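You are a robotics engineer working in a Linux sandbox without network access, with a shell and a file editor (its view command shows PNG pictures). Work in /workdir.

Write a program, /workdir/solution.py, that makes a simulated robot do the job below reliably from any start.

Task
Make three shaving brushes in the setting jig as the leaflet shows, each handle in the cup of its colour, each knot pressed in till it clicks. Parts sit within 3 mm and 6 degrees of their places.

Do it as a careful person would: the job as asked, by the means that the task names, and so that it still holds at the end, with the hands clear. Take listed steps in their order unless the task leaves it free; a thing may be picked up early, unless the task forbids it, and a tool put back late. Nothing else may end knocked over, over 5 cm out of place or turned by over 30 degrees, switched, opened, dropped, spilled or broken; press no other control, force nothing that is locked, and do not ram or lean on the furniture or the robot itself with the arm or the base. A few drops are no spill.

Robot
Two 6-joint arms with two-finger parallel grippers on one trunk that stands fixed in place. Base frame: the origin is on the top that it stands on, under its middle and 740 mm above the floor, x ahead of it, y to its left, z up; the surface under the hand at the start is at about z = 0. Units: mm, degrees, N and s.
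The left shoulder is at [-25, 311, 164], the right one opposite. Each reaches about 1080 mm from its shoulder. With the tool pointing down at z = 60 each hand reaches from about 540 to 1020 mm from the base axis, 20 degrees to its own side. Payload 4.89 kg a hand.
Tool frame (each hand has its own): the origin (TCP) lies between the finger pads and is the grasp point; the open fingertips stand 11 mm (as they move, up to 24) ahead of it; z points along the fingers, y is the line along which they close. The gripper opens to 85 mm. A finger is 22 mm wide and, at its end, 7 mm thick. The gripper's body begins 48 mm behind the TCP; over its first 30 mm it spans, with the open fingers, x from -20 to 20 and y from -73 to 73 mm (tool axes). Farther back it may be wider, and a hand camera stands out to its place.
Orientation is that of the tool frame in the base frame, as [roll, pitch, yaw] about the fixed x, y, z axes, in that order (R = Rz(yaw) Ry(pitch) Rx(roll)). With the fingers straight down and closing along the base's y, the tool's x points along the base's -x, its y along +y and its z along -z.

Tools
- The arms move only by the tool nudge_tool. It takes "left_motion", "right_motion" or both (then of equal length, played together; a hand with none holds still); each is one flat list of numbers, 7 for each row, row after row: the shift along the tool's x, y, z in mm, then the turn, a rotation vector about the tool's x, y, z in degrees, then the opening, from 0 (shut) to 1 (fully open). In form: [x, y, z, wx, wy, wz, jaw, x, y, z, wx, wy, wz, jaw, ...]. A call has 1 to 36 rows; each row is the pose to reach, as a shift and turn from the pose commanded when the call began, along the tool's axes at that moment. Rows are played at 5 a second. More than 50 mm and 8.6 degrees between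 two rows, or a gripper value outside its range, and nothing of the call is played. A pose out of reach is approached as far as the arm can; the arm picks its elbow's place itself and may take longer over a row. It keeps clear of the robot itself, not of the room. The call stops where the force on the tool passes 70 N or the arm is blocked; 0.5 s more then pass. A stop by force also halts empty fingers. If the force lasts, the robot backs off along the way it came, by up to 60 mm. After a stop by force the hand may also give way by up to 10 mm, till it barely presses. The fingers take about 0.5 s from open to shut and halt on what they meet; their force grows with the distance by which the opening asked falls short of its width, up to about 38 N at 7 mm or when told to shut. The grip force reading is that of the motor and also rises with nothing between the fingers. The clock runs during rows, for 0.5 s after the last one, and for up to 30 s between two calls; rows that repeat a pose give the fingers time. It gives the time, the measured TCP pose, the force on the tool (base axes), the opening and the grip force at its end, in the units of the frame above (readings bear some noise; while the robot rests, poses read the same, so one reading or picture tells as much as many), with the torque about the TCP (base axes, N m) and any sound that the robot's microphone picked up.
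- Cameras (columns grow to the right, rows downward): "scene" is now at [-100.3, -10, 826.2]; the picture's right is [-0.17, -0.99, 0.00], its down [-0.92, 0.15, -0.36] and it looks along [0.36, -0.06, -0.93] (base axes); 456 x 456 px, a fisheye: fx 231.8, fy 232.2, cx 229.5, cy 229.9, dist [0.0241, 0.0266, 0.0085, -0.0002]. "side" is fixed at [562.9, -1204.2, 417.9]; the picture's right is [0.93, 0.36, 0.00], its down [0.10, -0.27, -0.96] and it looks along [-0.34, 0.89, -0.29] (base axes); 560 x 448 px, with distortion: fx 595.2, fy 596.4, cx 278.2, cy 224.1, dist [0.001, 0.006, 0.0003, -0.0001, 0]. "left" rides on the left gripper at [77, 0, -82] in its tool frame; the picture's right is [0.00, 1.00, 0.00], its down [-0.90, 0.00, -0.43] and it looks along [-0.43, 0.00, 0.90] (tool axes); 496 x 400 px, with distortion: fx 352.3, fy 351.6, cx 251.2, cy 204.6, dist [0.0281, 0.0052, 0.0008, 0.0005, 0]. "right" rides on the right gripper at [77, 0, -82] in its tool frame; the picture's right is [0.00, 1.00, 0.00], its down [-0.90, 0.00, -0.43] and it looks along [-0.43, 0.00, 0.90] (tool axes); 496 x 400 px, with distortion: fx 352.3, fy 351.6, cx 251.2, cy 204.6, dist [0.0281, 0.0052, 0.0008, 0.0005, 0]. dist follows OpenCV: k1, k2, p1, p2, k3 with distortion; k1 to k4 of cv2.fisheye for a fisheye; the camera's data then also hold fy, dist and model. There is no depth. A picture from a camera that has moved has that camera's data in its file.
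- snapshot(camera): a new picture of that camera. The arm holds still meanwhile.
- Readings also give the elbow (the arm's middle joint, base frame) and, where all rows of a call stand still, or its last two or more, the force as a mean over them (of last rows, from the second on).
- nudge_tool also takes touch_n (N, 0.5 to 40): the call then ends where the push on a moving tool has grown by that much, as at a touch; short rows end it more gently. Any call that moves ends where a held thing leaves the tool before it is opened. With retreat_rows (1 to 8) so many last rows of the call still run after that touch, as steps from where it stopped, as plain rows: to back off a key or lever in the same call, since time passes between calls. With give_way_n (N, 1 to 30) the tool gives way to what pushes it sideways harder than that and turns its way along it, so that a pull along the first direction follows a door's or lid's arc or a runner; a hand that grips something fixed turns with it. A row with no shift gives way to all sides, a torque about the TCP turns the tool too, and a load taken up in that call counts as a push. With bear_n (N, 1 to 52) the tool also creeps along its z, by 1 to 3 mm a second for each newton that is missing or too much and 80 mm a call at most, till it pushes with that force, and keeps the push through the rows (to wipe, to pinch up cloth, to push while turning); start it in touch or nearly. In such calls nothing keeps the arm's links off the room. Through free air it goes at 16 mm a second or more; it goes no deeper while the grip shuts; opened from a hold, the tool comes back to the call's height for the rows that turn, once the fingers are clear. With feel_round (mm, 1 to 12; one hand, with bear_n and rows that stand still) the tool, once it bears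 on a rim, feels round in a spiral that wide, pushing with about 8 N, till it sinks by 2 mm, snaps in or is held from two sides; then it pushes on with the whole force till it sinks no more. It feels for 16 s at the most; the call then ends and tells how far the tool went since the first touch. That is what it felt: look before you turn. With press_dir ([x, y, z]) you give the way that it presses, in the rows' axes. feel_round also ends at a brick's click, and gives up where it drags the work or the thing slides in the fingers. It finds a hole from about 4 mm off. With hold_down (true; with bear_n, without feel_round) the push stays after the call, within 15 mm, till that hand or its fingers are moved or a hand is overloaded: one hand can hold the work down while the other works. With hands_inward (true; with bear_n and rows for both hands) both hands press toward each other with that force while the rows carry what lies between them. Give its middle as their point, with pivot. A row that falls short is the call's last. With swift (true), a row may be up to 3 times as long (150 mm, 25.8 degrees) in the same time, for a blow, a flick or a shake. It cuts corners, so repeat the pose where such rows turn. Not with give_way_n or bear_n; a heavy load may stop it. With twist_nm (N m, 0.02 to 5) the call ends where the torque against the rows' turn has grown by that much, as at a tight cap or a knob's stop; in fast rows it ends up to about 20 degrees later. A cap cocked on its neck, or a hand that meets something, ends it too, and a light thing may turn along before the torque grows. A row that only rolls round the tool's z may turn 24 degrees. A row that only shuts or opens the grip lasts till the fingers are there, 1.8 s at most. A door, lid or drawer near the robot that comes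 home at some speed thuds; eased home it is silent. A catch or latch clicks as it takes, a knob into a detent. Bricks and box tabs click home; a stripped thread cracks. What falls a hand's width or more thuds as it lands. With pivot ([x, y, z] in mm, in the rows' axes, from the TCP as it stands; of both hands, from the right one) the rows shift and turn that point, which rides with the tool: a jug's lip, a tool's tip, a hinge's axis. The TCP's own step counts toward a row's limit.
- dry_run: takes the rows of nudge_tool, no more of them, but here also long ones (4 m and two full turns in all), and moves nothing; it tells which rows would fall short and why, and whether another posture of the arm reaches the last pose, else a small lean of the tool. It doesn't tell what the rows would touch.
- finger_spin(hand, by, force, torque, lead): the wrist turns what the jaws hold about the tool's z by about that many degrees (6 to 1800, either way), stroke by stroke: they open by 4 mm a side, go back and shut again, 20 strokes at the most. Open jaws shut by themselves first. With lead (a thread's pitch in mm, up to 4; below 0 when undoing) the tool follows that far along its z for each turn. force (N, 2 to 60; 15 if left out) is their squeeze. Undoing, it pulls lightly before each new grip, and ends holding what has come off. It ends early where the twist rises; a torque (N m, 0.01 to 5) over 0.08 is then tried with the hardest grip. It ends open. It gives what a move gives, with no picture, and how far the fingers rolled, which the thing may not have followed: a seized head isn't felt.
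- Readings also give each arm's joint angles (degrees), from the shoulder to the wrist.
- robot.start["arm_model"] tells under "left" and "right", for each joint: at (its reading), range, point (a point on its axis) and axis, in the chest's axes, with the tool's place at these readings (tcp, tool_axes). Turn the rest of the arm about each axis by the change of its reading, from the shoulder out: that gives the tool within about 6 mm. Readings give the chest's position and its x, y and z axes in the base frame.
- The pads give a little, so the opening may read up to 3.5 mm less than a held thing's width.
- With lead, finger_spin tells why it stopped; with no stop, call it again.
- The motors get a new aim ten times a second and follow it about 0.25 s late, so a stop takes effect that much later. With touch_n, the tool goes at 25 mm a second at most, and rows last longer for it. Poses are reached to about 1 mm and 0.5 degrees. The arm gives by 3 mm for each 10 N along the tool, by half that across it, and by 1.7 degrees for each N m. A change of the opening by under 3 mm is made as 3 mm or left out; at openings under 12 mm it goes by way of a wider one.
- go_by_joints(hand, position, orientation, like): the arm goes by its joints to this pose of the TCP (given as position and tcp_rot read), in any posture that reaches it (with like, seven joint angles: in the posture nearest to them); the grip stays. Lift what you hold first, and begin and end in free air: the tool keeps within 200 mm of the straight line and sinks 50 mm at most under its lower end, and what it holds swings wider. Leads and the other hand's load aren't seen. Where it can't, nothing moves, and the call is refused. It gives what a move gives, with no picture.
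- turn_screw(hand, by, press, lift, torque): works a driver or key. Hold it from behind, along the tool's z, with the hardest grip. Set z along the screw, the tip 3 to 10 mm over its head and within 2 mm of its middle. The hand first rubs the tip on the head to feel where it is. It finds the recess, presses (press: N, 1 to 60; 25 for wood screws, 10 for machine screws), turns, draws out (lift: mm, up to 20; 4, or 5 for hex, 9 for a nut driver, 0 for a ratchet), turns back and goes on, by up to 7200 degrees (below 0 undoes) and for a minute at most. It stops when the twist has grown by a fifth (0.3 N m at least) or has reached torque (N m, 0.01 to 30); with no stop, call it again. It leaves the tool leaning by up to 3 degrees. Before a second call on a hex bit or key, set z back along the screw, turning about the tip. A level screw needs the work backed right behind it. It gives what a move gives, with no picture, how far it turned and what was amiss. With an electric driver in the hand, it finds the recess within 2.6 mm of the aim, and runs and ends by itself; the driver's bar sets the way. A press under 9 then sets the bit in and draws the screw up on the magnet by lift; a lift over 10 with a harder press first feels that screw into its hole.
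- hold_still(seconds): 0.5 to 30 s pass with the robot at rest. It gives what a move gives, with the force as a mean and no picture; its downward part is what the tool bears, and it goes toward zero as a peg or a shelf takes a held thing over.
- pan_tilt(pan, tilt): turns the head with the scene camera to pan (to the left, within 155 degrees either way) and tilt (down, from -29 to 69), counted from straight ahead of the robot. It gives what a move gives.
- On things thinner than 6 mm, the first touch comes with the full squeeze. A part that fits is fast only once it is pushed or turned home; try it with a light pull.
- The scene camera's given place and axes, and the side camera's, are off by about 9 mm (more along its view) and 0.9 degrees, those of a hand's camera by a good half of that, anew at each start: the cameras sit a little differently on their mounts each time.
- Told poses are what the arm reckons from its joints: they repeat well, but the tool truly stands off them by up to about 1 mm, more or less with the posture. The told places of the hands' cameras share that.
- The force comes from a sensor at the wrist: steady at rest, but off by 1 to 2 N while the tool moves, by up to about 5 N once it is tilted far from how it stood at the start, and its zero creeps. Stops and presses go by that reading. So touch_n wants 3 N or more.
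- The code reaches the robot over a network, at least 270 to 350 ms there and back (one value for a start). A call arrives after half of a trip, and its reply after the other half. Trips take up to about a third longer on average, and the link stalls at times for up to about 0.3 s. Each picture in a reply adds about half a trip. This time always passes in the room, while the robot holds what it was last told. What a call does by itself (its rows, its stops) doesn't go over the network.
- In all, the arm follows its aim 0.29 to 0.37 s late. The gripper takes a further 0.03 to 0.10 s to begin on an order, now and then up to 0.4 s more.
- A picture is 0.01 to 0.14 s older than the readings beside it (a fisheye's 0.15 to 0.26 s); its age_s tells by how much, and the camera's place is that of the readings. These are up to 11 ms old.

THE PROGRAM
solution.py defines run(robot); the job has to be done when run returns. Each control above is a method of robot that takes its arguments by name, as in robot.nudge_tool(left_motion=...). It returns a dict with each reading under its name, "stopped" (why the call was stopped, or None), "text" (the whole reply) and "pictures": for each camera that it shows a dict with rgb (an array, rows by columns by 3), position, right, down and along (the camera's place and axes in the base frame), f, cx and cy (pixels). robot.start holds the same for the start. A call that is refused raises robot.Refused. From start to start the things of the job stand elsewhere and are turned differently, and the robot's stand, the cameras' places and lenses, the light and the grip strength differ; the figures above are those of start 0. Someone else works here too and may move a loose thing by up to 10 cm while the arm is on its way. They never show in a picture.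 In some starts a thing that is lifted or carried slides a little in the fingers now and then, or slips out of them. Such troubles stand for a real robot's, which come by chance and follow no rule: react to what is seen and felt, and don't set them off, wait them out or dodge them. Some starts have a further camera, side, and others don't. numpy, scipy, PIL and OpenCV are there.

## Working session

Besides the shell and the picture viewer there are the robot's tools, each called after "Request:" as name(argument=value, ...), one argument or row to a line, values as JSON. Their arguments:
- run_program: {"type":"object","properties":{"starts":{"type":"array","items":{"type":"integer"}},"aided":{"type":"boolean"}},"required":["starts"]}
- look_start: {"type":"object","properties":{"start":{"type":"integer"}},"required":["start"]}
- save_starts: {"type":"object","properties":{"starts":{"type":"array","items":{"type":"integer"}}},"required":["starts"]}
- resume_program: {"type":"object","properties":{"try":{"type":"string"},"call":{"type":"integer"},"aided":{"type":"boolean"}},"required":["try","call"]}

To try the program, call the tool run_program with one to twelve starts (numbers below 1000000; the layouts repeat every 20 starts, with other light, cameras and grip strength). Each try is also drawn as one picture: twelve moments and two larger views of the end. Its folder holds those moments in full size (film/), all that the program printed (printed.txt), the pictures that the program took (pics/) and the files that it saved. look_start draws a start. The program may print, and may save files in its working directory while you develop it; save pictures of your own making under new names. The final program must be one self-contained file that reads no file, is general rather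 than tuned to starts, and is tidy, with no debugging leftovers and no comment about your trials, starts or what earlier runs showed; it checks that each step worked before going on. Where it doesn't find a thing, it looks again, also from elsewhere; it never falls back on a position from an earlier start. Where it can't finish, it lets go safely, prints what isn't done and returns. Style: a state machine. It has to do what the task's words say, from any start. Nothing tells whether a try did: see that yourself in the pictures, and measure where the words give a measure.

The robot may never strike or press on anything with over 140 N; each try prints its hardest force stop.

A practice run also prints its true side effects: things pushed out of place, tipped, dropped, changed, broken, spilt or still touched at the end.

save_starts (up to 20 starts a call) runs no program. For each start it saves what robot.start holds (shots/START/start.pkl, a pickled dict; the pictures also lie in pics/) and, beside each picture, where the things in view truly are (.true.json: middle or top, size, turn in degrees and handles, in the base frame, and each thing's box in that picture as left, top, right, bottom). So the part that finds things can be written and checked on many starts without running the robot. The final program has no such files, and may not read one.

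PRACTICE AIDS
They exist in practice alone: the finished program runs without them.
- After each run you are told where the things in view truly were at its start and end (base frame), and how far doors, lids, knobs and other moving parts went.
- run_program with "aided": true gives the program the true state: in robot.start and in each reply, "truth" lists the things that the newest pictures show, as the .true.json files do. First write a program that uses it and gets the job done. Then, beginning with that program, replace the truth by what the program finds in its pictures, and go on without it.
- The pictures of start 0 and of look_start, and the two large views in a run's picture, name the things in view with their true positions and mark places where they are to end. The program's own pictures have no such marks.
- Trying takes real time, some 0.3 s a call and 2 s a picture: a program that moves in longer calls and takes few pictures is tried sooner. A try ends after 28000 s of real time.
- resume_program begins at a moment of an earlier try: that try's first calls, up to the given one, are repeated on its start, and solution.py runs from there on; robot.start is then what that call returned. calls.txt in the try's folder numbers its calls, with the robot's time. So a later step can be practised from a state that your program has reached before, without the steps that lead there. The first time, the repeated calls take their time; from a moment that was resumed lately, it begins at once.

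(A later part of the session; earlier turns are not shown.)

```bash
cd /workdir; ls; ls src dev runs; cat mk.sh; wc -l src/*; cat src/a_geometry.py
```

```text
__pycache__
dev
e1.py
e2.py
e3.py
e4.py
e5.py
geo.py
lib.py
mk.sh
mont.py
pics
runs
shots
show.py
solution.py
src
start0
summ.py
t1.py
v
dev:
cal.pkl
cal0.py
data.py
mod.py
r11.pkl
r12.pkl
t10.py
t11.py
t12.py
t13.py
t14.py
t15.py
t16.py
t17.py
t18.py
t2.py
t3.py
t4.py
t5.py
t6.py
t7.py
t8.py
t9.py
tint.pkl
vis0.py

runs:
002_start0
003_start1
004_start0
005_start1
005_start2
005_start3
005_start4
005_start5
005_start6
005_start7
005_start8
006_start0
007_start10
007_start11
007_start12
007_start13
007_start14
007_start15
007_start16
007_start17
007_start18
007_start19
007_start20
007_start9
009_start14

src:
a_geometry.py
b_sight.py
c_hand.py
d_job.py
z_dev.py
#!/bin/bash
# ./mk.sh [dev [hookfile]] builds solution.py
cd /workdir; cat src/a_geometry.py src/b_sight.py src/c_hand.py src/d_job.py > solution.py
[ "$1" = dev ] && cat src/z_dev.py $2 >> solution.py
python -m py_compile solution.py
  158 src/a_geometry.py
  225 src/b_sight.py
  118 src/c_hand.py
  487 src/d_job.py
   48 src/z_dev.py
 1036 total
from dataclasses import dataclass
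from functools import cached_property
from itertools import combinations, product

import cv2
import numpy as np
from scipy.optimize import least_squares
from scipy.spatial.transform import Rotation

UP = np.array([0.0, 0.0, 1.0])
FLAT = np.array([1.0, 1.0, 0.0])


def unit(v):
    return v / np.maximum(np.linalg.norm(v, axis=-1, keepdims=True), 1e-9)


def turn(vector):
    """The matrix of a rotation vector in degrees."""
    return Rotation.from_rotvec(vector, degrees=True).as_matrix()


def angle(a, b):
    return np.degrees(np.arccos(np.clip(a @ b, -1, 1)))


def swing(a, b):
    """The least rotation that takes direction a to direction b."""
    return turn(unit(np.cross(a, b)) * angle(a, b))


def turn_between(first, second):
    """The rotation vector from one rotation to another, in the first one's axes."""
    return Rotation.from_matrix(first.T @ second).as_rotvec(degrees=True)


def apart(a, b):
    """The distance between points as seen from above."""
    return np.linalg.norm((a - b)[..., :2], axis=-1)


def level(point, height):
    return point * FLAT + height * UP


def yaw_of(direction):
    return np.degrees(np.arctan2(direction[1], direction[0]))


def heading(yaw):
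    return np.array([np.cos(np.radians(yaw)), np.sin(np.radians(yaw)), 0.0])


def across(axis):
    """Two unit vectors at right angles to the axis and to each other."""
    a = unit(np.cross([0.0, 1.0, 0.0] if abs(axis[1]) < 0.9 else [1.0, 0.0, 0.0], axis))
    return a, np.cross(axis, a)


def circle(axis, count):
    a, b = across(axis)
    t = np.linspace(0, 2 * np.pi, count, endpoint=False)[:, None]
    return np.cos(t) * a + np.sin(t) * b


@dataclass
class Pose:
    """A round part's place: the middle of its lower face, and its axis."""
    foot: np.ndarray
    axis: np.ndarray

    def at(self, height):
        return self.foot + height * self.axis

    def out_of(self, position, rotation):
        """In the base frame, if this pose is given in the frame at that position and rotation."""
        return Pose(position + rotation @ self.foot, rotation @ self.axis)

    def into(self, position, rotation):
        return Pose((self.foot - position) @ rotation, self.axis @ rotation)

    @property
    def tilt(self):
        return angle(self.axis, UP)


class Shape:
    """A body of revolution; its outer profile, bore and sharp rims are lists of (radius, height)."""

    def __init__(self, outer, bore, rims):
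        self.outer, self.bore, self.rims = np.array(outer, float), np.array(bore, float), rims
        self.radius, self.height = self.outer.max(0)

    def surface(self, pose):
        """Points spread over the body's outside."""
        heights = np.linspace(0, self.height, int(self.height / 8) + 2)
        radii = np.interp(heights, self.outer[:, 1], self.outer[:, 0])
        rings = [pose.at(h) + r * circle(pose.axis, 16) for r, h in zip(radii, heights)]
        return np.vstack([*rings, pose.foot, pose.at(self.height)])

    def hides(self, pose, points, eye):
        """Which of the points the body hides from the eye."""
        steps = np.r_[np.arange(0.8, 8, 0.8), np.arange(8, 80, 1.5)]
        rays = points[:, None] - pose.foot + unit(eye - points)[:, None] * steps[:, None]
        h = rays @ pose.axis
        r = np.sqrt(np.maximum((rays ** 2).sum(-1) - h * h, 0))
        outer = np.interp(h, self.outer[:, 1], self.outer[:, 0])
        bore = np.interp(h, self.bore[:, 1], self.bore[:, 0], left=-1)
        return ((h > 0.35) & (h < self.height - 0.35) & (r < outer - 0.35) & (r > bore + 0.35)).any(1)

    def outline(self, pose, eye, step=2.0):
        """Points and tangents of the edges that the eye sees: rims, bends on the horizon, and flanks."""
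        points, tangents = [], []
        slopes = np.diff(self.outer[:, 0]) / np.diff(self.outer[:, 1])
        bends = [(r, h, pair) for (r, h), pair in zip(self.outer[1:], zip(slopes, slopes[1:])) if (r, h) not in self.rims]
        for r, h, pair in [(r, h, None) for r, h in self.rims] + bends:
            spokes = circle(pose.axis, int(2 * np.pi * r / step))
            if pair:
                below, above = (((spokes - s * pose.axis) * (eye - pose.at(h) - r * spokes)).sum(1) for s in pair)
                spokes = spokes[below * above < 0]
            points.append(pose.at(h) + r * spokes)
            tangents.append(np.cross(pose.axis, spokes))
        eye_h = (eye - pose.foot) @ pose.axis
        sight = eye - pose.at(eye_h)
        toward, eye_r = unit(sight), max(np.linalg.norm(sight), 1e-6)
        aside = np.cross(pose.axis, toward)
        for (r0, h0), h1, slope in zip(self.outer, self.outer[1:, 1], slopes):
            h = np.arange(h0 + step / 2, h1, step)[:, None]
            r = r0 + slope * (h - h0)
            cos = (r0 + slope * (eye_h - h0)) / eye_r
            for side in (-aside, aside) if abs(cos) < 1 else ():
                spoke = cos * toward + np.sqrt(1 - cos * cos) * side
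                points.append(pose.at(h) + r * spoke)
                tangents.append(np.tile(unit(pose.axis + slope * spoke), (len(h), 1)))
        points, tangents = np.vstack(points), np.vstack(tangents)
        seen = ~self.hides(pose, points, eye)
        return points[seen], tangents[seen]

    def cover(self, pose, eye):
        """Points on lines of sight that meet the body, and on those that just miss it."""
        middle = pose.at(self.height / 2)
        a, b = across(unit(middle - eye))
        steps = np.linspace(-1, 1, 27) * (np.hypot(self.radius, self.height / 2) + 6)
        grid = middle + steps[:, None, None] * a + steps[:, None] * b
        behind = grid + 40 * unit(grid - eye)
        met = self.hides(pose, behind.reshape(-1, 3), eye).reshape(grid.shape[:2])
        near = cv2.dilate(met.astype(np.uint8), np.ones((5, 5))) > 0
        return grid[met], grid[near & ~met]


CUP = Shape([(23.4, 0), (23.4, 12)], [(18, 0), (18, 10.5), (19.5, 12)],
            [(23.4, 0), (23.4, 12), (18, 0), (18, 10.5)])
HANDLE = Shape([(17, 0), (17, 11), (14.8, 24), (17, 41), (17, 44), (13.9, 44.01), (13.9, 53.9), (12.85, 55)],
               [(10.25, 44), (10.25, 54), (11.35, 55)],
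               [(17, 0), (17, 44), (12.85, 55), (11.35, 55), (10.25, 54)])
COLLAR = Shape([(16.9, 0), (16.9, 10)], [(14.4, 0), (14.4, 10)], [(16.9, 0), (16.9, 10), (14.4, 0), (14.4, 10)])
KNOT = Shape([(10.2, 0), (10.2, 22), (16, 44), (17.5, 54), (15.5, 60), (10, 64.5), (3, 66)], [(0, 70)], [])
PLUG = Shape([(9.85, 0), (9.85, 21), (15, 40)], [(0, 70)], [(9.85, 0)])
```

```bash
cd /workdir; cat src/b_sight.py
```

```text
def ramp(x, low, high):
    return np.clip((x - low) / (high - low), 0, 1)


def sample(image, pixels):
    """The image's values at rows of pixel positions; zero outside it."""
    return cv2.remap(image, np.asarray(pixels, np.float32), None, cv2.INTER_LINEAR)


def lattice(*ranges):
    """Moves (shift, then turn) on a grid, from up to six (half width, step) pairs."""
    axes = [np.arange(-(half // step), half // step + 1) * step for half, step in ranges]
    return np.array(list(product(*axes, *[[0.0]] * (6 - len(axes)))))


def moved(pose, move, pivot):
    """The pose after a shift and a turn about the point of its axis at the pivot's height."""
    axis = turn(move[3:]) @ pose.axis
    return Pose(pose.at(pivot) + move[:3] - pivot * axis, axis)


class View:
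    """A picture of the hand's camera, with the colour and edge maps that are read from it."""

    def __init__(self, picture, mount, screens=()):
        """Screens are clouds of points, such as a finger's corners, behind which nothing is looked for."""
        self.picture = picture
        self.correct(mount)
        self.clear = np.ones(picture["rgb"].shape[:2], np.float32)
        for points in screens:
            cv2.fillConvexPoly(self.clear, cv2.convexHull(self.project(points).astype(np.int32)), 0)

    def correct(self, mount):
        """Applies the shift and turn by which the camera sits off its told place."""
        told = np.column_stack([self.picture[name] for name in ("right", "down", "along")])
        self.eye = self.picture["position"] + told @ mount[:3]
        self.axes = told @ turn(mount[3:])

    def project(self, points):
        local = (points - self.eye) @ self.axes
        x, y = (local[..., i] / np.maximum(local[..., 2], 1.0) for i in (0, 1))
        k1, k2, p1, p2, k3 = self.picture["dist"]
        r2 = np.minimum(x * x + y * y, 2.0)
        gain = 1 + r2 * (k1 + r2 * (k2 + r2 * k3))
        u = x * gain + 2 * p1 * x * y + p2 * (r2 + 2 * x * x)
        v = y * gain + 2 * p2 * x * y + p1 * (r2 + 2 * y * y)
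        return np.stack([self.picture["f"] * u + self.picture["cx"], self.picture["fy"] * v + self.picture["cy"]], -1)

    def scale(self, point):
        """Pixels to the millimetre at that point."""
        return self.picture["f"] / max((point - self.eye) @ self.axes[:, 2], 30.0)

    def shows(self, shape, pose):
        """The share of the body's outline that lies in the picture, clear of the fingers."""
        return sample(self.clear, self.project(shape.outline(pose, self.eye, 4)[0])[None]).mean()

    def normals(self, points, tangents):
        along = unit(self.project(points + 0.2 * tangents) - self.project(points))
        return along[:, ::-1] * [-1, 1]

    @cached_property
    def tints(self):
        """Lightness, redness and yellowness against the board, which is the picture's large warm area."""
        r, g, b = cv2.split(np.log(cv2.GaussianBlur(self.picture["rgb"].astype(np.float32), (0, 0), 1.0) + 6))
        tints = np.dstack([(r + g + b) / 3, r - g, g - b])
        low, high = np.percentile(r - b, [60, 90])
        return tints - np.median(tints[(r - b >= low) & (r - b <= high)], axis=0)

    @cached_property
    def cues(self):
        """For each material, how much each pixel looks like it, from 0 to 1."""
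        light, red, yellow = cv2.split(self.tints)
        grey = np.log(self.picture["rgb"].astype(np.float32).mean(2) + 6)
        grain = cv2.medianBlur(cv2.blur(np.abs(grey - cv2.medianBlur(grey, 5)), (3, 3)), 5)
        grain = cv2.morphologyEx(grain, cv2.MORPH_OPEN, np.ones((7, 7)))
        cues = {
            "red": ramp(red - yellow, 0.25, 0.45) * ramp(red, 0.05, 0.2),
            "green": ramp(yellow - red, 0.15, 0.35) * ramp(-red, 0.15, 0.3),
            "black": ramp(-light, 0.25, 0.7) * ramp(-np.abs(red), -0.35, -0.2) * ramp(-yellow, -0.25, -0.1),
            "brass": ramp(yellow, 0.12, 0.3) * ramp(yellow - red, 0.05, 0.2) * ramp(red, -0.15, -0.05),
        }
        cues["bristle"] = ramp(grain, 0.02, 0.05) * (1 - np.maximum(cues["red"], cues["green"]))
        return {name: cue * self.clear for name, cue in cues.items()}

    @cached_property
    def edges(self):
        """The colour gradient's strength, and its direction as a doubled angle of that length."""
        image = cv2.GaussianBlur(np.sqrt(self.picture["rgb"].astype(np.float32) / 255), (0, 0), 0.8)
        image += 1.5 * (image - image.mean(2, keepdims=True))
        gx, gy = cv2.Sobel(image, -1, 1, 0) / 8, cv2.Sobel(image, -1, 0, 1) / 8
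        maps = [gx * gx + gy * gy, gx * gx - gy * gy, 2 * gx * gy]
        return np.dstack([m.sum(2) * self.clear for m in maps])

    @cached_property
    def lines(self):
        """The edges' directions, of length 1 wherever the edge is distinct."""
        return self.edges[..., 1:] / (self.edges[..., :1] + 0.025 ** 2)


def doubled(normals):
    x, y = normals.T
    return np.column_stack([x * x - y * y, 2 * x * y])


@dataclass
class Match:
    """A pose, and how well the picture's edges and the material's colour agree with it."""
    pose: Pose
    edges: float
    material: float

    @property
    def score(self):
        return 2 * self.edges + self.material


def best(matches):
    return max(matches, key=lambda match: match.score, default=None)


def search(view, shape, cue, pose, moves, pivot=0.0, blur=0.8):
    """The best match among the moves of a pose."""
    centre, turns = pose.at(pivot), turn(moves[:, 3:]).transpose(0, 2, 1)

    def read(image, points):
        return sample(image, view.project((points - centre) @ turns + centre + moves[:, None, :3]))

    points, tangents = shape.outline(pose, view.eye, 3)
    inside, outside = shape.cover(pose, view.eye)
    lines = cv2.GaussianBlur(view.lines, (0, 0), max(blur * view.scale(centre), 0.3))
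    edges = (read(lines, points) * doubled(view.normals(points, tangents))).sum(2).mean(1)
    material = read(view.cues[cue], inside[::2]).mean(1) - read(view.cues[cue], outside[::2]).mean(1)
    k = np.argmax(2 * edges + material)
    return Match(moved(pose, moves[k], pivot), edges[k], material[k])


def rate(view, shape, cue, pose):
    return search(view, shape, cue, pose, np.zeros((1, 6)), blur=0)


def edge_offsets(view, pixels, normals, reach):
    """How far along each normal the nearest strong edge lies, and how distinct it is."""
    steps = np.arange(-reach - 1, reach + 1.01, 0.5)
    edges = sample(view.edges, pixels[:, None] + steps[:, None] * normals[:, None])
    strength = np.sqrt(np.maximum((edges[..., 1:] * doubled(normals)[:, None]).sum(2), 0))
    before, here, after = strength[:, :-2], strength[:, 1:-1], strength[:, 2:]
    peaks = here * (here >= before) * (here > after)
    pick = np.arange(len(peaks)), (peaks * np.exp(-0.7 * (steps[1:-1] / reach) ** 2)).argmax(1)
    bend = np.minimum(before[pick] - 2 * here[pick] + after[pick], -1e-9)
    offsets = steps[1:-1][pick[1]] + 0.25 * np.clip((before[pick] - after[pick]) / bend, -1, 1)
    return offsets, peaks[pick] ** 2 / (peaks[pick] ** 2 + 0.03 ** 2)


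def fit(views, shape, pose, slack, pivot=0.0, expected=None):
    """Draws the outline onto the views' edges; the rows of slack are the likely moves from the expected pose."""
    expected = expected or pose
    gone = np.r_[pose.at(pivot) - expected.at(pivot), np.degrees(np.cross(expected.axis, pose.axis))]
    amounts = np.linalg.lstsq(slack.T, gone, rcond=None)[0]
    for reach in (2.0, 1.5, 1.0, 0.7, 0.7):
        pose = moved(expected, amounts @ slack, pivot)
        slopes, offsets, weights, widths = [], [], [], []
        for view in views:
            points, tangents = shape.outline(pose, view.eye)
            pixels, normals = view.project(points), view.normals(points, tangents)
            width = max(reach * view.scale(pose.foot), 1.5)
            offset, weight = edge_offsets(view, pixels, normals, width)
            shifts = slack[:, None, :3] + np.cross(np.radians(slack[:, None, 3:]), points - pose.at(pivot))
            slopes.append(((view.project(points + 0.01 * shifts) - pixels) * normals).sum(2).T * 100)
            offsets.append(offset)
            weights.append(weight * 60 / len(points))
            widths.append(np.full(len(points), width / 3))
        slopes, offsets, weights, widths = map(np.concatenate, (slopes, offsets, weights, widths))
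        step = np.zeros(len(slack))
        for _ in range(4):
            weighted = slopes.T * weights / (1 + ((offsets - slopes @ step) / widths) ** 2)
            step = np.linalg.solve(weighted @ slopes + np.eye(len(slack)), weighted @ offsets - amounts)
        amounts = amounts + step
    return moved(expected, amounts @ slack, pivot)


def patches(view, cue, height, most=6):
    """The middles of the clearest patches of a material, as points at that height."""
    steps = np.arange(-500, 500, 4.0)
    plane = view.eye * FLAT + height * UP + steps[:, None, None] * heading(0) + steps[:, None] * heading(90)
    density = cv2.GaussianBlur(sample(view.cues[cue], view.project(plane)), (0, 0), 3)
    peaks = (density >= cv2.dilate(density, np.ones((11, 11)))) & (density > 0.03)
    return plane[peaks][np.argsort(-density[peaks])[:most]]


SLIDE = np.eye(6)[:2] * 10
SHIFT = np.eye(6)[:3] * 10
SLIDE_AND_YAW = np.eye(6)[[0, 1, 5]] * 10
FREE = np.eye(6) * 10


def rests(shape, point, lying):
    """The poses in which a body can rest with its middle over a point of a level surface."""
    if not lying:
        return [Pose(point, UP)]
    rise = 0.16 if shape is KNOT else 0.0
    axes = [unit(heading(yaw) + rise * UP) for yaw in range(0, 360, 20)]
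    return [Pose(point + shape.outer[0, 0] * UP - shape.height / 2 * axis * FLAT, axis) for axis in axes]


def locate(view, shape, cue, poses, reach):
    """The best match near any of the poses, on their level."""
    moves = lattice((reach, 2.0), (reach, 2.0))
    pose = best(search(view, shape, cue, pose, moves) for pose in poses).pose
    return rate(view, shape, cue, fit([view], shape, pose, SLIDE if pose.tilt < 1 else SLIDE_AND_YAW, shape.height / 2))


def centre_of_rings(view, point, radii, reach=3.0):
    """The place near the point, on its level, round which the picture is most evenly ringed between two radii."""
    image = np.sqrt(view.picture["rgb"].astype(np.float32))
    rings = np.arange(*radii, 0.3)[:, None, None] * circle(UP, 36)
    for width in (reach, reach / 5):
        centres = point + lattice((width, width / 6), (width, width / 6))[:, :3]
        pixels = view.project(centres[:, None, None] + rings)
        steps = np.diff(sample(image, pixels.reshape(-1, 36, 2)).reshape(len(centres), -1, 36, 3), axis=1)
        steps /= np.sqrt((steps ** 2).sum(3, keepdims=True) + 0.15)
        evenness = (steps.mean(2) ** 2).sum(2).mean(1)
        point = centres[evenness.argmax()]
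    return point, evenness.max()
```

```bash
cd /workdir; cat src/c_hand.py src/z_dev.py
```

```text
DOWN = np.diag([-1.0, 1.0, -1.0])
CAMERA = np.array([77.0, 0.0, -82.0])
SIGHT = unit(np.array([-0.43, 0.0, 0.9]))
WIDE, OPEN, HELD = 85.0, 52.0, 34.0
BODY = [((-20, -73, -78), (20, 73, -48)), ((45, -25, -112), (102, 25, -70)),
        ((-62, -35, -118), (-20, 35, -72)), ((-45, -45, -260), (45, 45, -78))]


class Trouble(Exception):
    """Something went otherwise than planned."""


def attitude(yaw, lean=0.0, roll=0.0):
    """The tool pointing down, with the wrist leaning toward the heading and the camera on the other side."""
    return turn(yaw * UP) @ turn([roll, 0, 0]) @ turn([0, lean, 0]) @ DOWN


def finger_boxes(least, most):
    """Boxes, in the tool frame, that hold the fingers at any opening between the two."""
    tip = np.interp(least, [0, 34, 64, 85], [24, 23, 18, 11])
    return [((-11, side * least / 2, -60), (11, side * (most / 2 + width), tip - back))
            for side in (-1, 1) for width, back in ((8, 0), (13, 10), (38, 42))]


def corners(box):
    return np.array(list(product(*zip(*box))), float)


def clearance(boxes, position, rotation, points):
    """The least distance from the points to boxes that ride with the tool."""
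    boxes = np.array(boxes, float)
    local = (points - position) @ rotation
    beyond = np.abs(local[:, None] - boxes.mean(1)) - np.abs(boxes[:, 1] - boxes[:, 0]) / 2
    return np.linalg.norm(np.maximum(beyond, 0), axis=2).min()


def lowest(boxes, position, rotation):
    return min((position + corners(box) @ rotation.T)[:, 2].min() for box in boxes)


class Hand:
    """One arm, moved to poses in the base frame, and the camera that rides on it."""

    def __init__(self, robot, side):
        start = robot.start
        self.robot, self.side = robot, side
        self.read(start)
        self.aim, self.aim_rotation, self.opening = self.position, self.rotation, min(self.gap, WIDE)
        self.base = (start["chest position"] + np.array(start["arm_model"][side]["point"][0]) @ start["chest axes"]) * FLAT
        self.mount = np.zeros(6)
        self.clicks = 0

    def read(self, reply):
        self.position = np.array(reply[f"{self.side}_position"], float)
        self.rotation = Rotation.from_euler("xyz", reply[f"{self.side}_tcp_rot"], degrees=True).as_matrix()
        self.force = np.array(reply[f"{self.side}_ft_force"], float)
        self.gap = reply[f"{self.side}_finger_gap"]

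    def rows(self, position, rotation, pace):
        shift = (position - self.aim) @ self.aim_rotation
        spin = turn_between(self.aim_rotation, rotation)
        count = int(max(np.linalg.norm(shift) / pace, np.linalg.norm(spin) / 7) + 1)
        return [[*shift * k / count, *spin * k / count, self.opening / WIDE] for k in range(1, count + 1)]

    def motion(self, rows):
        return {f"{self.side}_motion": [float(x) for row in rows for x in row]}

    def reaches(self, position, rotation):
        rows = self.rows(position, rotation, 45)
        return self.robot.dry_run(**self.motion(rows[-1:]))["text"].startswith("every row")

    def move(self, position=None, rotation=None, opening=None, pace=45.0, rest=1, **options):
        """Goes straight to the pose at that many millimetres a row; tells whether a touch ended the move."""
        position = self.aim if position is None else position
        rotation = self.aim_rotation if rotation is None else rotation
        self.opening = self.opening if opening is None else opening
        while True:
            rows = self.rows(position, rotation, pace)
            rows += rows[-1:] * rest
            reply = self.robot.nudge_tool(**self.motion(rows[:36]), **options)
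            self.read(reply)
            self.clicks += "heard: snap" in reply["text"]
            if reply["stopped"]:
                self.aim, self.aim_rotation = self.position, self.rotation
                if "as much as was asked" in reply["stopped"]:
                    return True
                raise Trouble(reply["stopped"])
            last = np.array(rows[:36][-1])
            self.aim, self.aim_rotation = self.aim + self.aim_rotation @ last[:3], self.aim_rotation @ turn(last[3:6])
            if len(rows) <= 36:
                break
        if np.linalg.norm(self.force) < 4:
            self.follow_readings()
        return False

    def follow_readings(self):
        """Keeps the reckoned aim from drifting off the measured pose; a move that fell far short is a trouble."""
        short = np.linalg.norm(self.position - self.aim)
        share = 0.3 if short < 3 else 1.0
        self.aim = self.aim + share * (self.position - self.aim)
        self.aim_rotation = self.aim_rotation @ turn(share * turn_between(self.aim_rotation, self.rotation))
        if short > 10:
            raise Trouble(f"the arm fell {short:.0f} mm short")

    def rise_to(self, height, **options):
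        if height > self.aim[2] + 1:
            self.move(level(self.aim, height), **options)

    def look(self, screens=()):
        picture = self.robot.snapshot(camera=self.side)["pictures"][self.side]
        fingers = [self.position + corners(box) @ self.rotation.T for box in finger_boxes(self.gap, self.gap)]
        return View(picture, self.mount, [*fingers, *screens])

    def look_at(self, point, distance, rotation, screens=()):
        self.move(point - rotation @ (CAMERA + distance * SIGHT), rotation)
        return self.look(screens)


# ---------------------------------------------------------------- development only
import pickle, traceback, time
def run(robot):
    LOG, SHOTS = [], []
    job = Job(robot)
    class Proxy:
        Refused = robot.Refused; start = robot.start
        def nudge_tool(s, **k):
            r = robot.nudge_tool(**k); h = 'right' if 'right_motion' in k else 'left'; s.t = r['time_s']
            LOG.append(f"  t={r['time_s']} n={len(k[h+'_motion'])//7} p={r[h+'_position']} r={r[h+'_tcp_rot']} F={r[h+'_ft_force']} gap={r[h+'_finger_gap']} {(r['stopped'] or '')[-60:]} {[l for l in r['text'].split(chr(10)) if l.startswith('heard')] or ''}")
            return r
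        def dry_run(s, **k):
            r = robot.dry_run(**k); LOG.append('  dry ' + r['text'][:60].replace('\n', ' ')); return r
        def snapshot(s, **k):
            r = robot.snapshot(**k); h = job.hand
            SHOTS.append(dict(state=cur[0], pic=r['pictures']['right'], truth=r.get('truth'), position=h.position, rotation=h.rotation, gap=h.gap, mount=h.mount, cups=dict(job.cups), todo=len(job.todo), t=s.t,
                              thing=job.thing and (job.thing.kind.name, job.thing.pose.foot, job.thing.pose.axis), load=job.load and (job.load.foot, job.load.axis)))
            LOG.append(f'  SNAP {len(SHOTS)-1}'); return r
    job.hand.robot = job.other_hand.robot = Proxy(); cur = ['']
    def wrap(name):
        f = getattr(job, name)
        def g():
            cur[0] = name; LOG.append(f'{name} {job.todo and (job.todo[0][0], job.todo[0][1].name)}')
            try:
                nxt = HOOKS.get(name, lambda j, f: f())(job, f)
            except Trouble as e:
                LOG.append(f'TROUBLE {e}'); raise
            if name == 'calibrate': LOG.append(f'= mount {np.round(job.hand.mount,1)} cups {np.round(list(job.cups.values()),1).tolist()}')
            if name == 'survey': LOG.append('= ' + '; '.join(f'{t.kind.name} {np.round(t.middle).tolist()} {t.pose.tilt:.0f} {t.score:.2f}' for t in job.loose))
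            if name == 'approach' and job.thing: LOG.append(f'= {np.round(job.thing.pose.foot,1)} {np.round(job.thing.pose.axis,2)}')
            if name in ('grasp', 'aim') and job.load: LOG.append(f'= load {np.round(job.load.foot,1)} {np.round(job.load.axis*57.3,1)[:2]} ' + (f'target {np.round(job.target,1)}' if name == 'aim' else ''))
            if name == 'insert':
                h = job.hand.position[2] - job.hold_at(job.target)[0][2] - job.todo[0][1].seat; LOG.append(f'= depth {h:.1f}')
                if nxt.__name__ == 'back_off': print('retry', job.todo[0][1].name, round(h, 1))
            if name == 'set_down': print('set_down', job.todo[0][1].name)
            return nxt
        g.__name__ = name; setattr(job, name, g)
    for name in STATES: hasattr(job, name) and wrap(name)
    try:
        job.run()
    except Exception:
        traceback.print_exc(); print(traceback.format_exc()[-600:])
    finally:
        open('log.txt', 'w').write('\n'.join(LOG)); pickle.dump(SHOTS, open('shots.pkl', 'wb'))
STATES = 'make_room find_jig calibrate survey choose approach grasp set_down carry aim insert back_off press release check recover inspect finish'.split()
HOOKS = {}
```

```bash
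cd /workdir; cat src/d_job.py
```

```text
@dataclass(frozen=True)
class Kind:
    """A sort of part: where on its axis it is gripped, and over the cup's floor, where it sits and what it must clear."""
    name: str
    shape: Shape
    cue: str
    grip: float
    seat: float
    rim: float


@dataclass(eq=False)
class Thing:
    kind: Kind
    pose: Pose
    score: float = 0.0

    @property
    def middle(self):
        return self.pose.at(self.kind.shape.height / 2)

    @property
    def surface(self):
        return self.kind.shape.surface(self.pose)


# The leaflet: the handles go into the cups of their colours, then the collars on the necks, then these knots in.
RECIPE = {"black": "white", "red": "brown", "green": "black"}
BRISTLES = {"white": (-0.45, -0.06, -0.08), "brown": (-1.35, 0.23, 0.14), "black": (-1.7, -0.1, -0.23)}
HANDLES = {colour: Kind(f"{colour} handle", HANDLE, colour, 43, 0, 12) for colour in RECIPE}
BRASS = Kind("collar", COLLAR, "brass", 5, 44, 55)
KNOTS = {colour: Kind(f"{colour} knot", KNOT, "bristle", 57, 44, 55) for colour in BRISTLES}
STEPS = ([(cup, HANDLES[cup]) for cup in RECIPE] + [(cup, BRASS) for cup in RECIPE]
         + [(cup, KNOTS[RECIPE[cup]]) for cup in RECIPE])

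PLATE = 12.0        # thickness of the jig's plate and of the knots' rack
STAND_OFF = 52.0    # how far beside the row of cups a part is carried and measured
GOOD = 1.3          # the score from which a match is believed
STATIONS = [(285, 0), (285, 230), (285, -230), (300, 115), (300, -115), (270, 345), (270, -345), (200, 480), (200, -480)]
TRIAL_SHIFTS = [(0, 0), (0, 0), (1.2, 0), (-1.2, 0), (0, 1.2), (0, -1.2), (2.4, 0), (-2.4, 0)]


def knot_kind(view, pose):
    """The knot whose bristles are nearest in colour to those seen at the pose."""
    tint = np.median(sample(view.tints, view.project(KNOT.cover(pose, view.eye)[0])[None])[0], axis=0)
    return KNOTS[min(BRISTLES, key=lambda colour: np.linalg.norm((tint - BRISTLES[colour]) * [0.4, 1, 1]))]


def things_in(view, kinds, floor):
    """The parts of these kinds that stand or lie in full view."""
    found = []
    for kind in {kind.cue: kind for kind in kinds}.values():
        shape = kind.shape
        for spot in patches(view, kind.cue, floor + shape.height / 2):
            match = locate(view, shape, kind.cue, rests(shape, level(spot, floor), lying=False), 20)
            if match.score < GOOD + 0.5:
                match = best([match, locate(view, shape, kind.cue, rests(shape, level(spot, floor), lying=True), 20)])
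            if match.score > GOOD and view.shows(shape, match.pose) > 0.85:
                found.append(Thing(knot_kind(view, match.pose) if shape is KNOT else kind, match.pose, match.score))
    return found


def distinct(things):
    """Of things that were seen at the same place, the best matches."""
    kept = []
    for thing in sorted(things, key=lambda thing: -thing.score):
        if all(apart(thing.middle, other.middle) > 26 for other in kept):
            kept.append(thing)
    return kept


def slab(points, ends, sides, height):
    """Points on the top of a plate that reaches so far past the ends and sides of a row of points."""
    a, b = max(combinations(points, 2), key=lambda pair: apart(*pair))
    along = unit((b - a) * FLAT)
    lengths = np.linspace(-ends, apart(a, b) + ends, 40)[:, None, None]
    widths = np.linspace(-sides, sides, 11)[:, None]
    return (level(a, height) + lengths * along + widths * np.cross(UP, along)).reshape(-1, 3)


class Job:
    """The state machine. Each state is a method that returns the next state."""

    def __init__(self, robot):
        self.hand, self.other_hand = Hand(robot, "right"), Hand(robot, "left")
        self.refused = robot.Refused
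        self.todo = list(STEPS)
        self.undone = []
        self.placed = {}
        self.cups = {}
        self.loose = []
        self.first_seen = []
        self.thing = None
        self.load = None
        self.fetches = self.trials = self.troubles = 0

    def run(self):
        state = self.make_room
        while state:
            try:
                state = state()
            except (Trouble, self.refused) as trouble:
                print(f"{state.__name__}: {trouble}")
                self.troubles += 1
                if state == self.finish:
                    break
                state = self.recover if self.troubles < 30 else self.finish
        for cup, kind in self.undone + self.todo:
            print(f"Not done: the {kind.name} of the brush in the {cup} cup")

    # ------------------------------------------------------------------ what is known of the bench

    @property
    def jig(self):
        return np.mean(list(self.cups.values()), axis=0)

    @property
    def floor(self):
        return self.jig[2] - PLATE

    @property
    def yaw(self):
        """The heading across the row of cups, away from the arm."""
        a, b = max(combinations(self.cups.values(), 2), key=lambda pair: apart(*pair))
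        normal = np.cross(UP, b - a)
        return yaw_of(normal * np.sign(normal @ (self.jig - self.hand.base)))

    def obstacles(self):
        """Points on everything that is known to stand on the board, but for the part in work."""
        clouds = [slab(self.cups.values(), 48, 40, self.jig[2])]
        clouds += [CUP.surface(Pose(foot, UP)) for foot in self.cups.values()]
        clouds += [thing.surface for thing in [*self.placed.values(), *self.loose] if thing is not self.thing]
        rack = [foot for kind, foot in self.first_seen if kind.shape is KNOT]
        if len(rack) > 1:
            clouds.append(slab(rack, 30, 23, self.floor + PLATE))
        return np.vstack(clouds)

    def fits(self, position, rotation, obstacles, margin):
        """Whether the hand has room at the pose to open and shut, keeps off the leaflet behind the board, and gets there."""
        boxes = finger_boxes(HELD, OPEN) + BODY
        wrist = position - 250 * rotation[:, 2]
        return (lowest(boxes, position, rotation) > self.floor + 1
                and (wrist - self.jig) @ heading(self.yaw) < max(170, (position - self.jig) @ heading(self.yaw) + 1)
                and all(clearance(boxes, position - back * rotation[:, 2], rotation, obstacles) > margin
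                        for back in (0, 20, 45))
                and self.hand.reaches(position, rotation))

    def cruise(self, stops, rotation, height):
        """Goes over the stops at the lowest level, from that height up, at which the hand and its load are clear."""
        hand, obstacles = self.hand, self.obstacles()
        boxes = finger_boxes(min(hand.gap, hand.opening + HELD), hand.gap) + BODY
        if self.load:
            points = self.thing.kind.shape.surface(self.load)
            boxes.append((points.min(0), points.max(0)))
        spin, route = turn_between(hand.aim_rotation, rotation), [hand.aim, *stops]
        poses = [(a + k * (b - a), hand.aim_rotation @ turn(spin * min(leg + k, 1)))
                 for leg, (a, b) in enumerate(zip(route, stops))
                 for k in np.linspace(0, 1, int(max(apart(a, b), np.linalg.norm(spin)) / 15) + 2)]
        margin, pace = (8, 25) if self.load else (15, 45)
        while any(lowest(boxes, level(p, height), r) < self.floor + PLATE + margin
                  or clearance(boxes, level(p, height), r, obstacles) < margin for p, r in poses):
            height += 6
        hand.rise_to(height, pace=pace, rest=0)
        for stop in stops:
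            hand.move(level(stop, height), rotation, pace=pace, rest=0)

    def go_to(self, position, rotation):
        self.cruise([position], rotation, max(self.hand.aim[2], position[2]))
        self.hand.move(position, rotation, pace=25)

    def check_grip(self):
        if abs(self.hand.gap - HELD) > 4.5:
            raise Trouble(f"the {self.thing.kind.name} is not in the grip")

    # ------------------------------------------------------------------ states: getting ready

    def make_room(self):
        for hand in (self.other_hand, self.hand):
            hand.rise_to(330)
        self.other_hand.move(self.other_hand.base + [360, -220, 330], attitude(0))
        self.hand.move(opening=WIDE)
        return self.find_jig

    def find_jig(self):
        cups = {}
        for x, y in STATIONS:
            view = self.hand.look_at(self.hand.base + [x, y, 0], 360, attitude(0, 20))
            for colour in RECIPE.keys() - cups.keys():
                match = best(locate(view, CUP, colour, [Pose(level(spot, z), UP)], 24)
                             for z in (0, 20, 40) for spot in patches(view, colour, z))
                if match and match.edges > 0.6 and match.score > GOOD:
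                    cups[colour] = match.pose.foot
            if len(cups) == len(RECIPE):
                self.sighted = cups
                return self.calibrate
        print("The jig is not to be found")
        return self.finish

    def calibrate(self):
        """Looks at the cups from all sides, and solves for their places and for how the camera sits on the hand."""
        feet = np.array(list(self.sighted.values()))
        middle = feet.mean(0) + CUP.height * UP
        views = [self.hand.look_at(middle, distance, attitude(*angles)) for distance, *angles in
                 [(250, 0, 25, 0), (250, 65, 0, 0), (250, 0, 10, 20), (210, 0, 0, 0), (250, 0, 10, -20), (250, -65, 0, 0)]]
        mount = np.zeros(6)
        for reach, depths in ((21, (0.92, 0.96, 1, 1.04, 1.08)), (3, (1,))):
            sightings = []
            for view, (k, cue) in product(views, enumerate(self.sighted)):
                moves = lattice((reach, 1.5), (reach, 1.5))
                pose = best(search(view, CUP, cue, Pose(view.eye + (feet[k] - view.eye) * depth, UP), moves)
                            for depth in depths).pose
                match = rate(view, CUP, cue, fit([view], CUP, pose, SHIFT))
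                if match.edges > 0.5:
                    sightings.append((view, k, view.project(match.pose.at(10))))
            if len(sightings) < 12:
                raise Trouble("the cups are not seen well")

            def misses(x):
                for view in views:
                    view.correct(x[:6])
                pixels = [view.project(np.r_[x[6 + 2 * k:8 + 2 * k], x[12] + 10]) - seen for view, k, seen in sightings]
                return np.r_[np.ravel(pixels), x[:3] / 20, x[3:6] / 2]

            x = least_squares(misses, np.r_[mount, feet[:, :2].ravel(), feet[:, 2].mean()], loss="soft_l1").x
            mount, feet = x[:6], np.column_stack([x[6:12].reshape(3, 2), np.full(3, x[12])])
            error = np.median(np.abs(misses(x)))
        if error > 1.0:
            raise Trouble("the views of the cups do not agree")
        self.hand.mount, self.cups = mount, dict(zip(self.sighted, feet))
        return self.survey

    # ------------------------------------------------------------------ states: fetching a part

    def survey(self):
        """Looks over the board, from one station after another, until every part that is still needed is seen."""
        hand, wanted = self.hand, [kind for _, kind in self.todo]
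        hand.rise_to(self.floor + 190)
        hand.move(opening=WIDE)
        stations = [hand.base + [x, y, self.floor] for x, y in STATIONS]
        stations[:3] = sorted(stations[:3], key=lambda station: apart(station, hand.aim))
        self.loose, self.thing = [], None
        for station in stations:
            view = hand.look_at(station, 350, attitude(0, 20), [thing.surface for thing in self.placed.values()])
            self.loose = distinct(self.loose + things_in(view, wanted, self.floor))
            seen = [thing.kind for thing in self.loose]
            if all(seen.count(kind) >= wanted.count(kind) for kind in wanted):
                break
        self.first_seen = self.first_seen or [(thing.kind, thing.pose.foot) for thing in self.loose]
        return self.choose

    def choose(self):
        if not self.todo:
            return self.inspect
        cup, kind = self.todo[0]
        self.fetches += 1
        if self.fetches > 10:
            self.undone += [step for step in self.todo if step[0] == cup]
            self.todo, self.fetches = [step for step in self.todo if step[0] != cup], 0
            return self.choose
        things = [thing for thing in self.loose if thing.kind == kind]
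        if not things:
            self.fetches += 2
            return self.survey
        self.thing = max(things, key=lambda thing: thing.score)
        return self.approach

    def approach(self):
        """Looks at the part from two places close above it; goes on once it is found where it was seen before."""
        hand, thing = self.hand, self.thing
        shape, cue = thing.kind.shape, thing.kind.cue
        near = np.vstack([self.obstacles(), thing.surface])
        height = max(near[apart(near, thing.middle) < 130][:, 2].max() + 50, self.floor + 110)
        outward = (thing.middle - hand.base) * FLAT
        over = level(hand.base + unit(outward) * max(np.linalg.norm(outward), 255), height)
        aside = np.cross(UP, unit(outward))
        hand.move(opening=OPEN + 12)
        views = []
        for position in (over + 55 * aside * np.sign(aside @ (hand.aim - over)) + 25 * UP, over):
            self.go_to(position, attitude(self.yaw))
            views.append(hand.look())
        pose = locate(views[0], shape, cue, [thing.pose], 10).pose
        sight = np.r_[unit(views[0].eye - thing.middle), 0, 0, 0]
        moves = (np.arange(-14, 25, 2.0)[:, None, None] * sight + lattice((1, 1), (1, 1))).reshape(-1, 6)
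        pose = fit(views, shape, search(views[1], shape, cue, pose, moves).pose, FREE, shape.height / 2)
        if pose.tilt < 10 and abs(pose.foot[2] - self.floor) < 6:
            pose = locate(views[1], shape, cue, [Pose(level(pose.at(shape.height / 2), self.floor), UP)], 2).pose
        if min(rate(view, shape, cue, pose).score for view in views) < GOOD - 0.2:
            print(f"The {thing.kind.name} is no longer where it was seen")
            return self.survey
        before, thing.pose = thing.middle, pose
        return self.grasp if np.linalg.norm(thing.middle - before) < 6 else self.choose

    def plan_grasp(self):
        """The pose that closes the fingers across the part with the tool as nearly along its axis as there is room for."""
        pose, kind, obstacles = self.thing.pose, self.thing.kind, self.obstacles()
        support = max(self.floor, self.thing.surface[:, 2].min())
        yaws = [*(self.yaw + np.arange(-120, 121, 15)), yaw_of(pose.axis), yaw_of(-pose.axis)]
        options = []
        for yaw, lean in product(yaws, (0, 8, -8, 16, 25, 35, 45)):
            rotation, turned = attitude(yaw, lean), angle(heading(yaw), heading(self.yaw))
            if abs(rotation[:, 1] @ pose.axis) > 0.15 or turned > 135:
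                continue
            grip = pose.at(kind.grip)
            least = max((support + 1.5 - lowest(finger_boxes(HELD, HELD), grip, rotation)) / -rotation[2, 2], 0)
            for back, margin in product((least, least + 5, least + 10), (6, 1.5)):
                if back < 21:
                    cost = angle(-rotation[:, 2], pose.axis) + turned / 30 + (back - least) + 2 * (6 - margin)
                    options.append((cost, grip - back * rotation[:, 2], rotation, margin))
        for _, position, rotation, margin in sorted(options, key=lambda option: option[0]):
            if self.fits(position, rotation, obstacles, margin):
                return position, rotation
        raise Trouble(f"there is no room to take the {kind.name}")

    def grasp(self):
        hand, thing = self.hand, self.thing
        shape, cue = thing.kind.shape, thing.kind.cue
        position, rotation = self.plan_grasp()
        hand.move(opening=OPEN)
        self.go_to(position - 45 * rotation[:, 2], rotation)
        if hand.move(position, pace=4, touch_n=6):
            if np.linalg.norm(hand.position - position) > 6:
                raise Trouble(f"the fingers met something on their way to the {thing.kind.name}")
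            hand.move(hand.position - 3 * rotation[:, 2])
        match = locate(hand.look(), shape, cue, [thing.pose], 4)
        if match.score < GOOD - 0.3 or apart(match.pose.foot, thing.pose.foot) > 4:
            raise Trouble(f"the {thing.kind.name} is not between the fingers")
        hand.move(opening=0, rest=3)
        self.load = thing.pose.into(hand.position, hand.rotation)
        self.load.foot[1] -= self.load.at(thing.kind.grip)[1]
        self.check_grip()
        self.trials = 0
        return self.carry if angle(self.load.axis, -UP) < 10 else self.set_down

    def set_down(self):
        """Stands the load on a free place to take it anew; if the grip does not allow that, lays it along the jig."""
        hand, shape, obstacles = self.hand, self.thing.kind.shape, self.obstacles()
        lying = angle(self.load.axis, -UP) > 55
        known = np.float32([foot[:2] for foot in [*self.cups.values(), *dict(enumerate(self.first_seen)).values()][:3]]
                           + [foot[:2] for _, foot in self.first_seen])
        board = cv2.convexHull(known)
        spots = [spot for spot in level(self.jig, self.floor) + lattice((300, 15), (300, 15))[:, :3]
                 if cv2.pointPolygonTest(board, tuple(spot[:2]), True) > -25]
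        spots.sort(key=lambda spot: apart(spot, hand.aim) / 10 - min(apart(obstacles, spot).min(), 75))
        yaws = sorted((self.yaw + 90, self.yaw - 90), key=lambda yaw: np.linalg.norm(turn_between(hand.rotation, attitude(yaw))))
        for spot, yaw in product(spots[:40], yaws):
            held = attitude(yaw) @ self.load.axis
            rest = max(rests(shape, spot, lying), key=lambda pose: pose.axis @ held)
            rotation = swing(held, rest.axis) @ attitude(yaw)
            position = rest.foot - rotation @ self.load.foot
            if self.fits(position + 2 * UP, rotation, obstacles, 8):
                break
        else:
            raise Trouble("there is no free place to set the part down")
        self.cruise([position], rotation, max(hand.aim[2], position[2]) + 20)
        hand.move(position + 20 * UP, pace=25)
        hand.move(position - 10 * UP, pace=2.5, touch_n=5)
        self.let_go()
        self.thing.pose = rest
        return self.choose

    def let_go(self):
        hand = self.hand
        hand.move(hand.position, opening=OPEN, rest=2)
        self.load = None
        hand.move(hand.aim - 65 * hand.rotation[:, 2], pace=20)

    # ------------------------------------------------------------------ states: fitting a part

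    def hold_at(self, foot):
        """The tool's pose that has the load upright with its foot at that point."""
        rotation = attitude(self.yaw)
        if angle(self.load.axis, -UP) > 1.5:
            rotation = swing(rotation @ self.load.axis, UP) @ rotation
        return foot - rotation @ self.load.foot, rotation

    def carry(self):
        """Takes the load low along the jig, not over it, to a place beside its cup."""
        hand, (cup, kind) = self.hand, self.todo[0]
        position, rotation = self.hold_at(self.cups[cup] + (kind.rim + 12) * UP + STAND_OFF * heading(self.yaw))
        row = heading(self.yaw + 90)
        abreast = np.clip((hand.aim - self.jig) @ row, -130, 130)
        self.cruise([position + (abreast - (position - self.jig) @ row) * row, position], rotation, hand.aim[2] + 18)
        hand.move(position, rotation, pace=20)
        return self.aim

    def aim(self):
        """Measures, in one picture, how the load sits in the fingers and where it has to go."""
        hand, (cup, kind) = self.hand, self.todo[0]
        self.check_grip()
        view = hand.look()
        if kind.shape is KNOT:
            shape, moves, slack = PLUG, lattice((0, 1), (1.5, 1.5), (1.5, 1.5), (15, 1.5), (9, 1.5)), [0.7, 0.7, 1, 6, 4]
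        else:
            shape, slack = kind.shape, [0.7, 0.5, 5, 2, 3]
            moves = lattice((1.5, 1.5), (0, 1), (12, 1.5), (3, 3), (9, 3)) + [0, 0, 6, 0, 0, 0]
        to_base = np.kron(np.eye(2), hand.rotation.T)
        expected = self.load.out_of(hand.position, hand.rotation)
        pose = search(view, shape, kind.cue, expected, moves @ to_base, kind.grip).pose
        pose = fit([view], shape, pose, np.eye(5, 6) * np.c_[slack] @ to_base, kind.grip, expected)
        if rate(view, shape, kind.cue, pose).edges < 0.35:
            raise Trouble(f"the {kind.name} is not seen in the fingers")
        self.load = pose.into(hand.position, hand.rotation)
        if kind.shape is HANDLE:
            match = locate(view, CUP, cup, [Pose(self.cups[cup], UP)], 4)
            self.target, seen = match.pose.foot, match.edges > 0.45
        else:
            top, evenness = centre_of_rings(view, self.placed[cup, HANDLES[cup]].pose.at(54.5), (9.3, 14.5))
            self.target, seen = level(top, self.cups[cup][2]), evenness > 0.15
        if not seen:
            raise Trouble(f"the place for the {kind.name} is not seen")
        return self.insert

    def insert(self):
        """Lowers the load till it touches; if that is on the rim and not on the seat, backs off to aim again."""
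        hand, (cup, kind) = self.hand, self.todo[0]
        shift = turn(self.yaw * UP) @ [*TRIAL_SHIFTS[self.trials], 0]
        position, rotation = self.hold_at(self.target + shift)
        hand.move(position + (kind.rim + 12) * UP, rotation, pace=15, rest=0)
        hand.move(position + (kind.rim + 7) * UP, pace=5)
        if apart(hand.position, position) > 0.7:
            hand.move(position + (kind.rim + 6) * UP, pace=5)
        hand.clicks = 0
        touched = hand.move(position + (kind.seat - 6) * UP, pace=2, touch_n=5)
        self.check_grip()
        if touched and hand.position[2] - position[2] - kind.seat < (4.5 if kind.shape is KNOT else 3):
            return self.press if kind.shape is KNOT else self.release
        return self.back_off

    def back_off(self):
        hand, (cup, kind) = self.hand, self.todo[0]
        position, rotation = self.hold_at(self.cups[cup] + (kind.rim + 12) * UP + STAND_OFF * heading(self.yaw))
        hand.move(level(hand.aim, position[2]), pace=4)
        hand.move(position, rotation, pace=15)
        self.trials += 1
        return self.aim if self.trials < len(TRIAL_SHIFTS) else self.set_down

    def press(self):
        hand = self.hand
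        for _ in range(8):
            if hand.clicks or hand.force[2] > 38:
                break
            hand.move(hand.aim - 2 * UP, rest=2)
        hand.move(level(hand.aim, hand.position[2]), pace=4)
        return self.release if hand.clicks else self.back_off

    def release(self):
        self.let_go()
        return self.check

    def in_place(self, view, cup, kind):
        """The part as it sits in its place in the jig, or None."""
        pose = Pose(self.cups[cup] + kind.seat * UP, UP)
        match = search(view, kind.shape, kind.cue, pose, lattice((2, 0.5), (2, 0.5)), blur=0.3)
        return Thing(kind, match.pose) if match.score > GOOD - 0.3 and match.material > 0.03 else None

    def check(self):
        step = self.todo[0]
        seated = self.in_place(self.hand.look(), *step)
        if not seated:
            raise Trouble(f"the {step[1].name} is not seen in its place")
        self.loose.remove(self.thing)
        self.placed[self.todo.pop(0)] = seated
        self.thing, self.fetches = None, 0
        return self.choose

    # ------------------------------------------------------------------ states: troubles and the end

    def recover(self):
        hand = self.hand
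        if self.load and hand.gap > 8:
            return self.set_down
        self.load = None
        hand.move(hand.aim - 30 * hand.rotation[:, 2], pace=15)
        return self.survey if self.cups else self.make_room

    def inspect(self):
        return self.finish

    def finish(self):
        self.hand.rise_to(300)
        return None


def run(robot):
    Job(robot).run()
```

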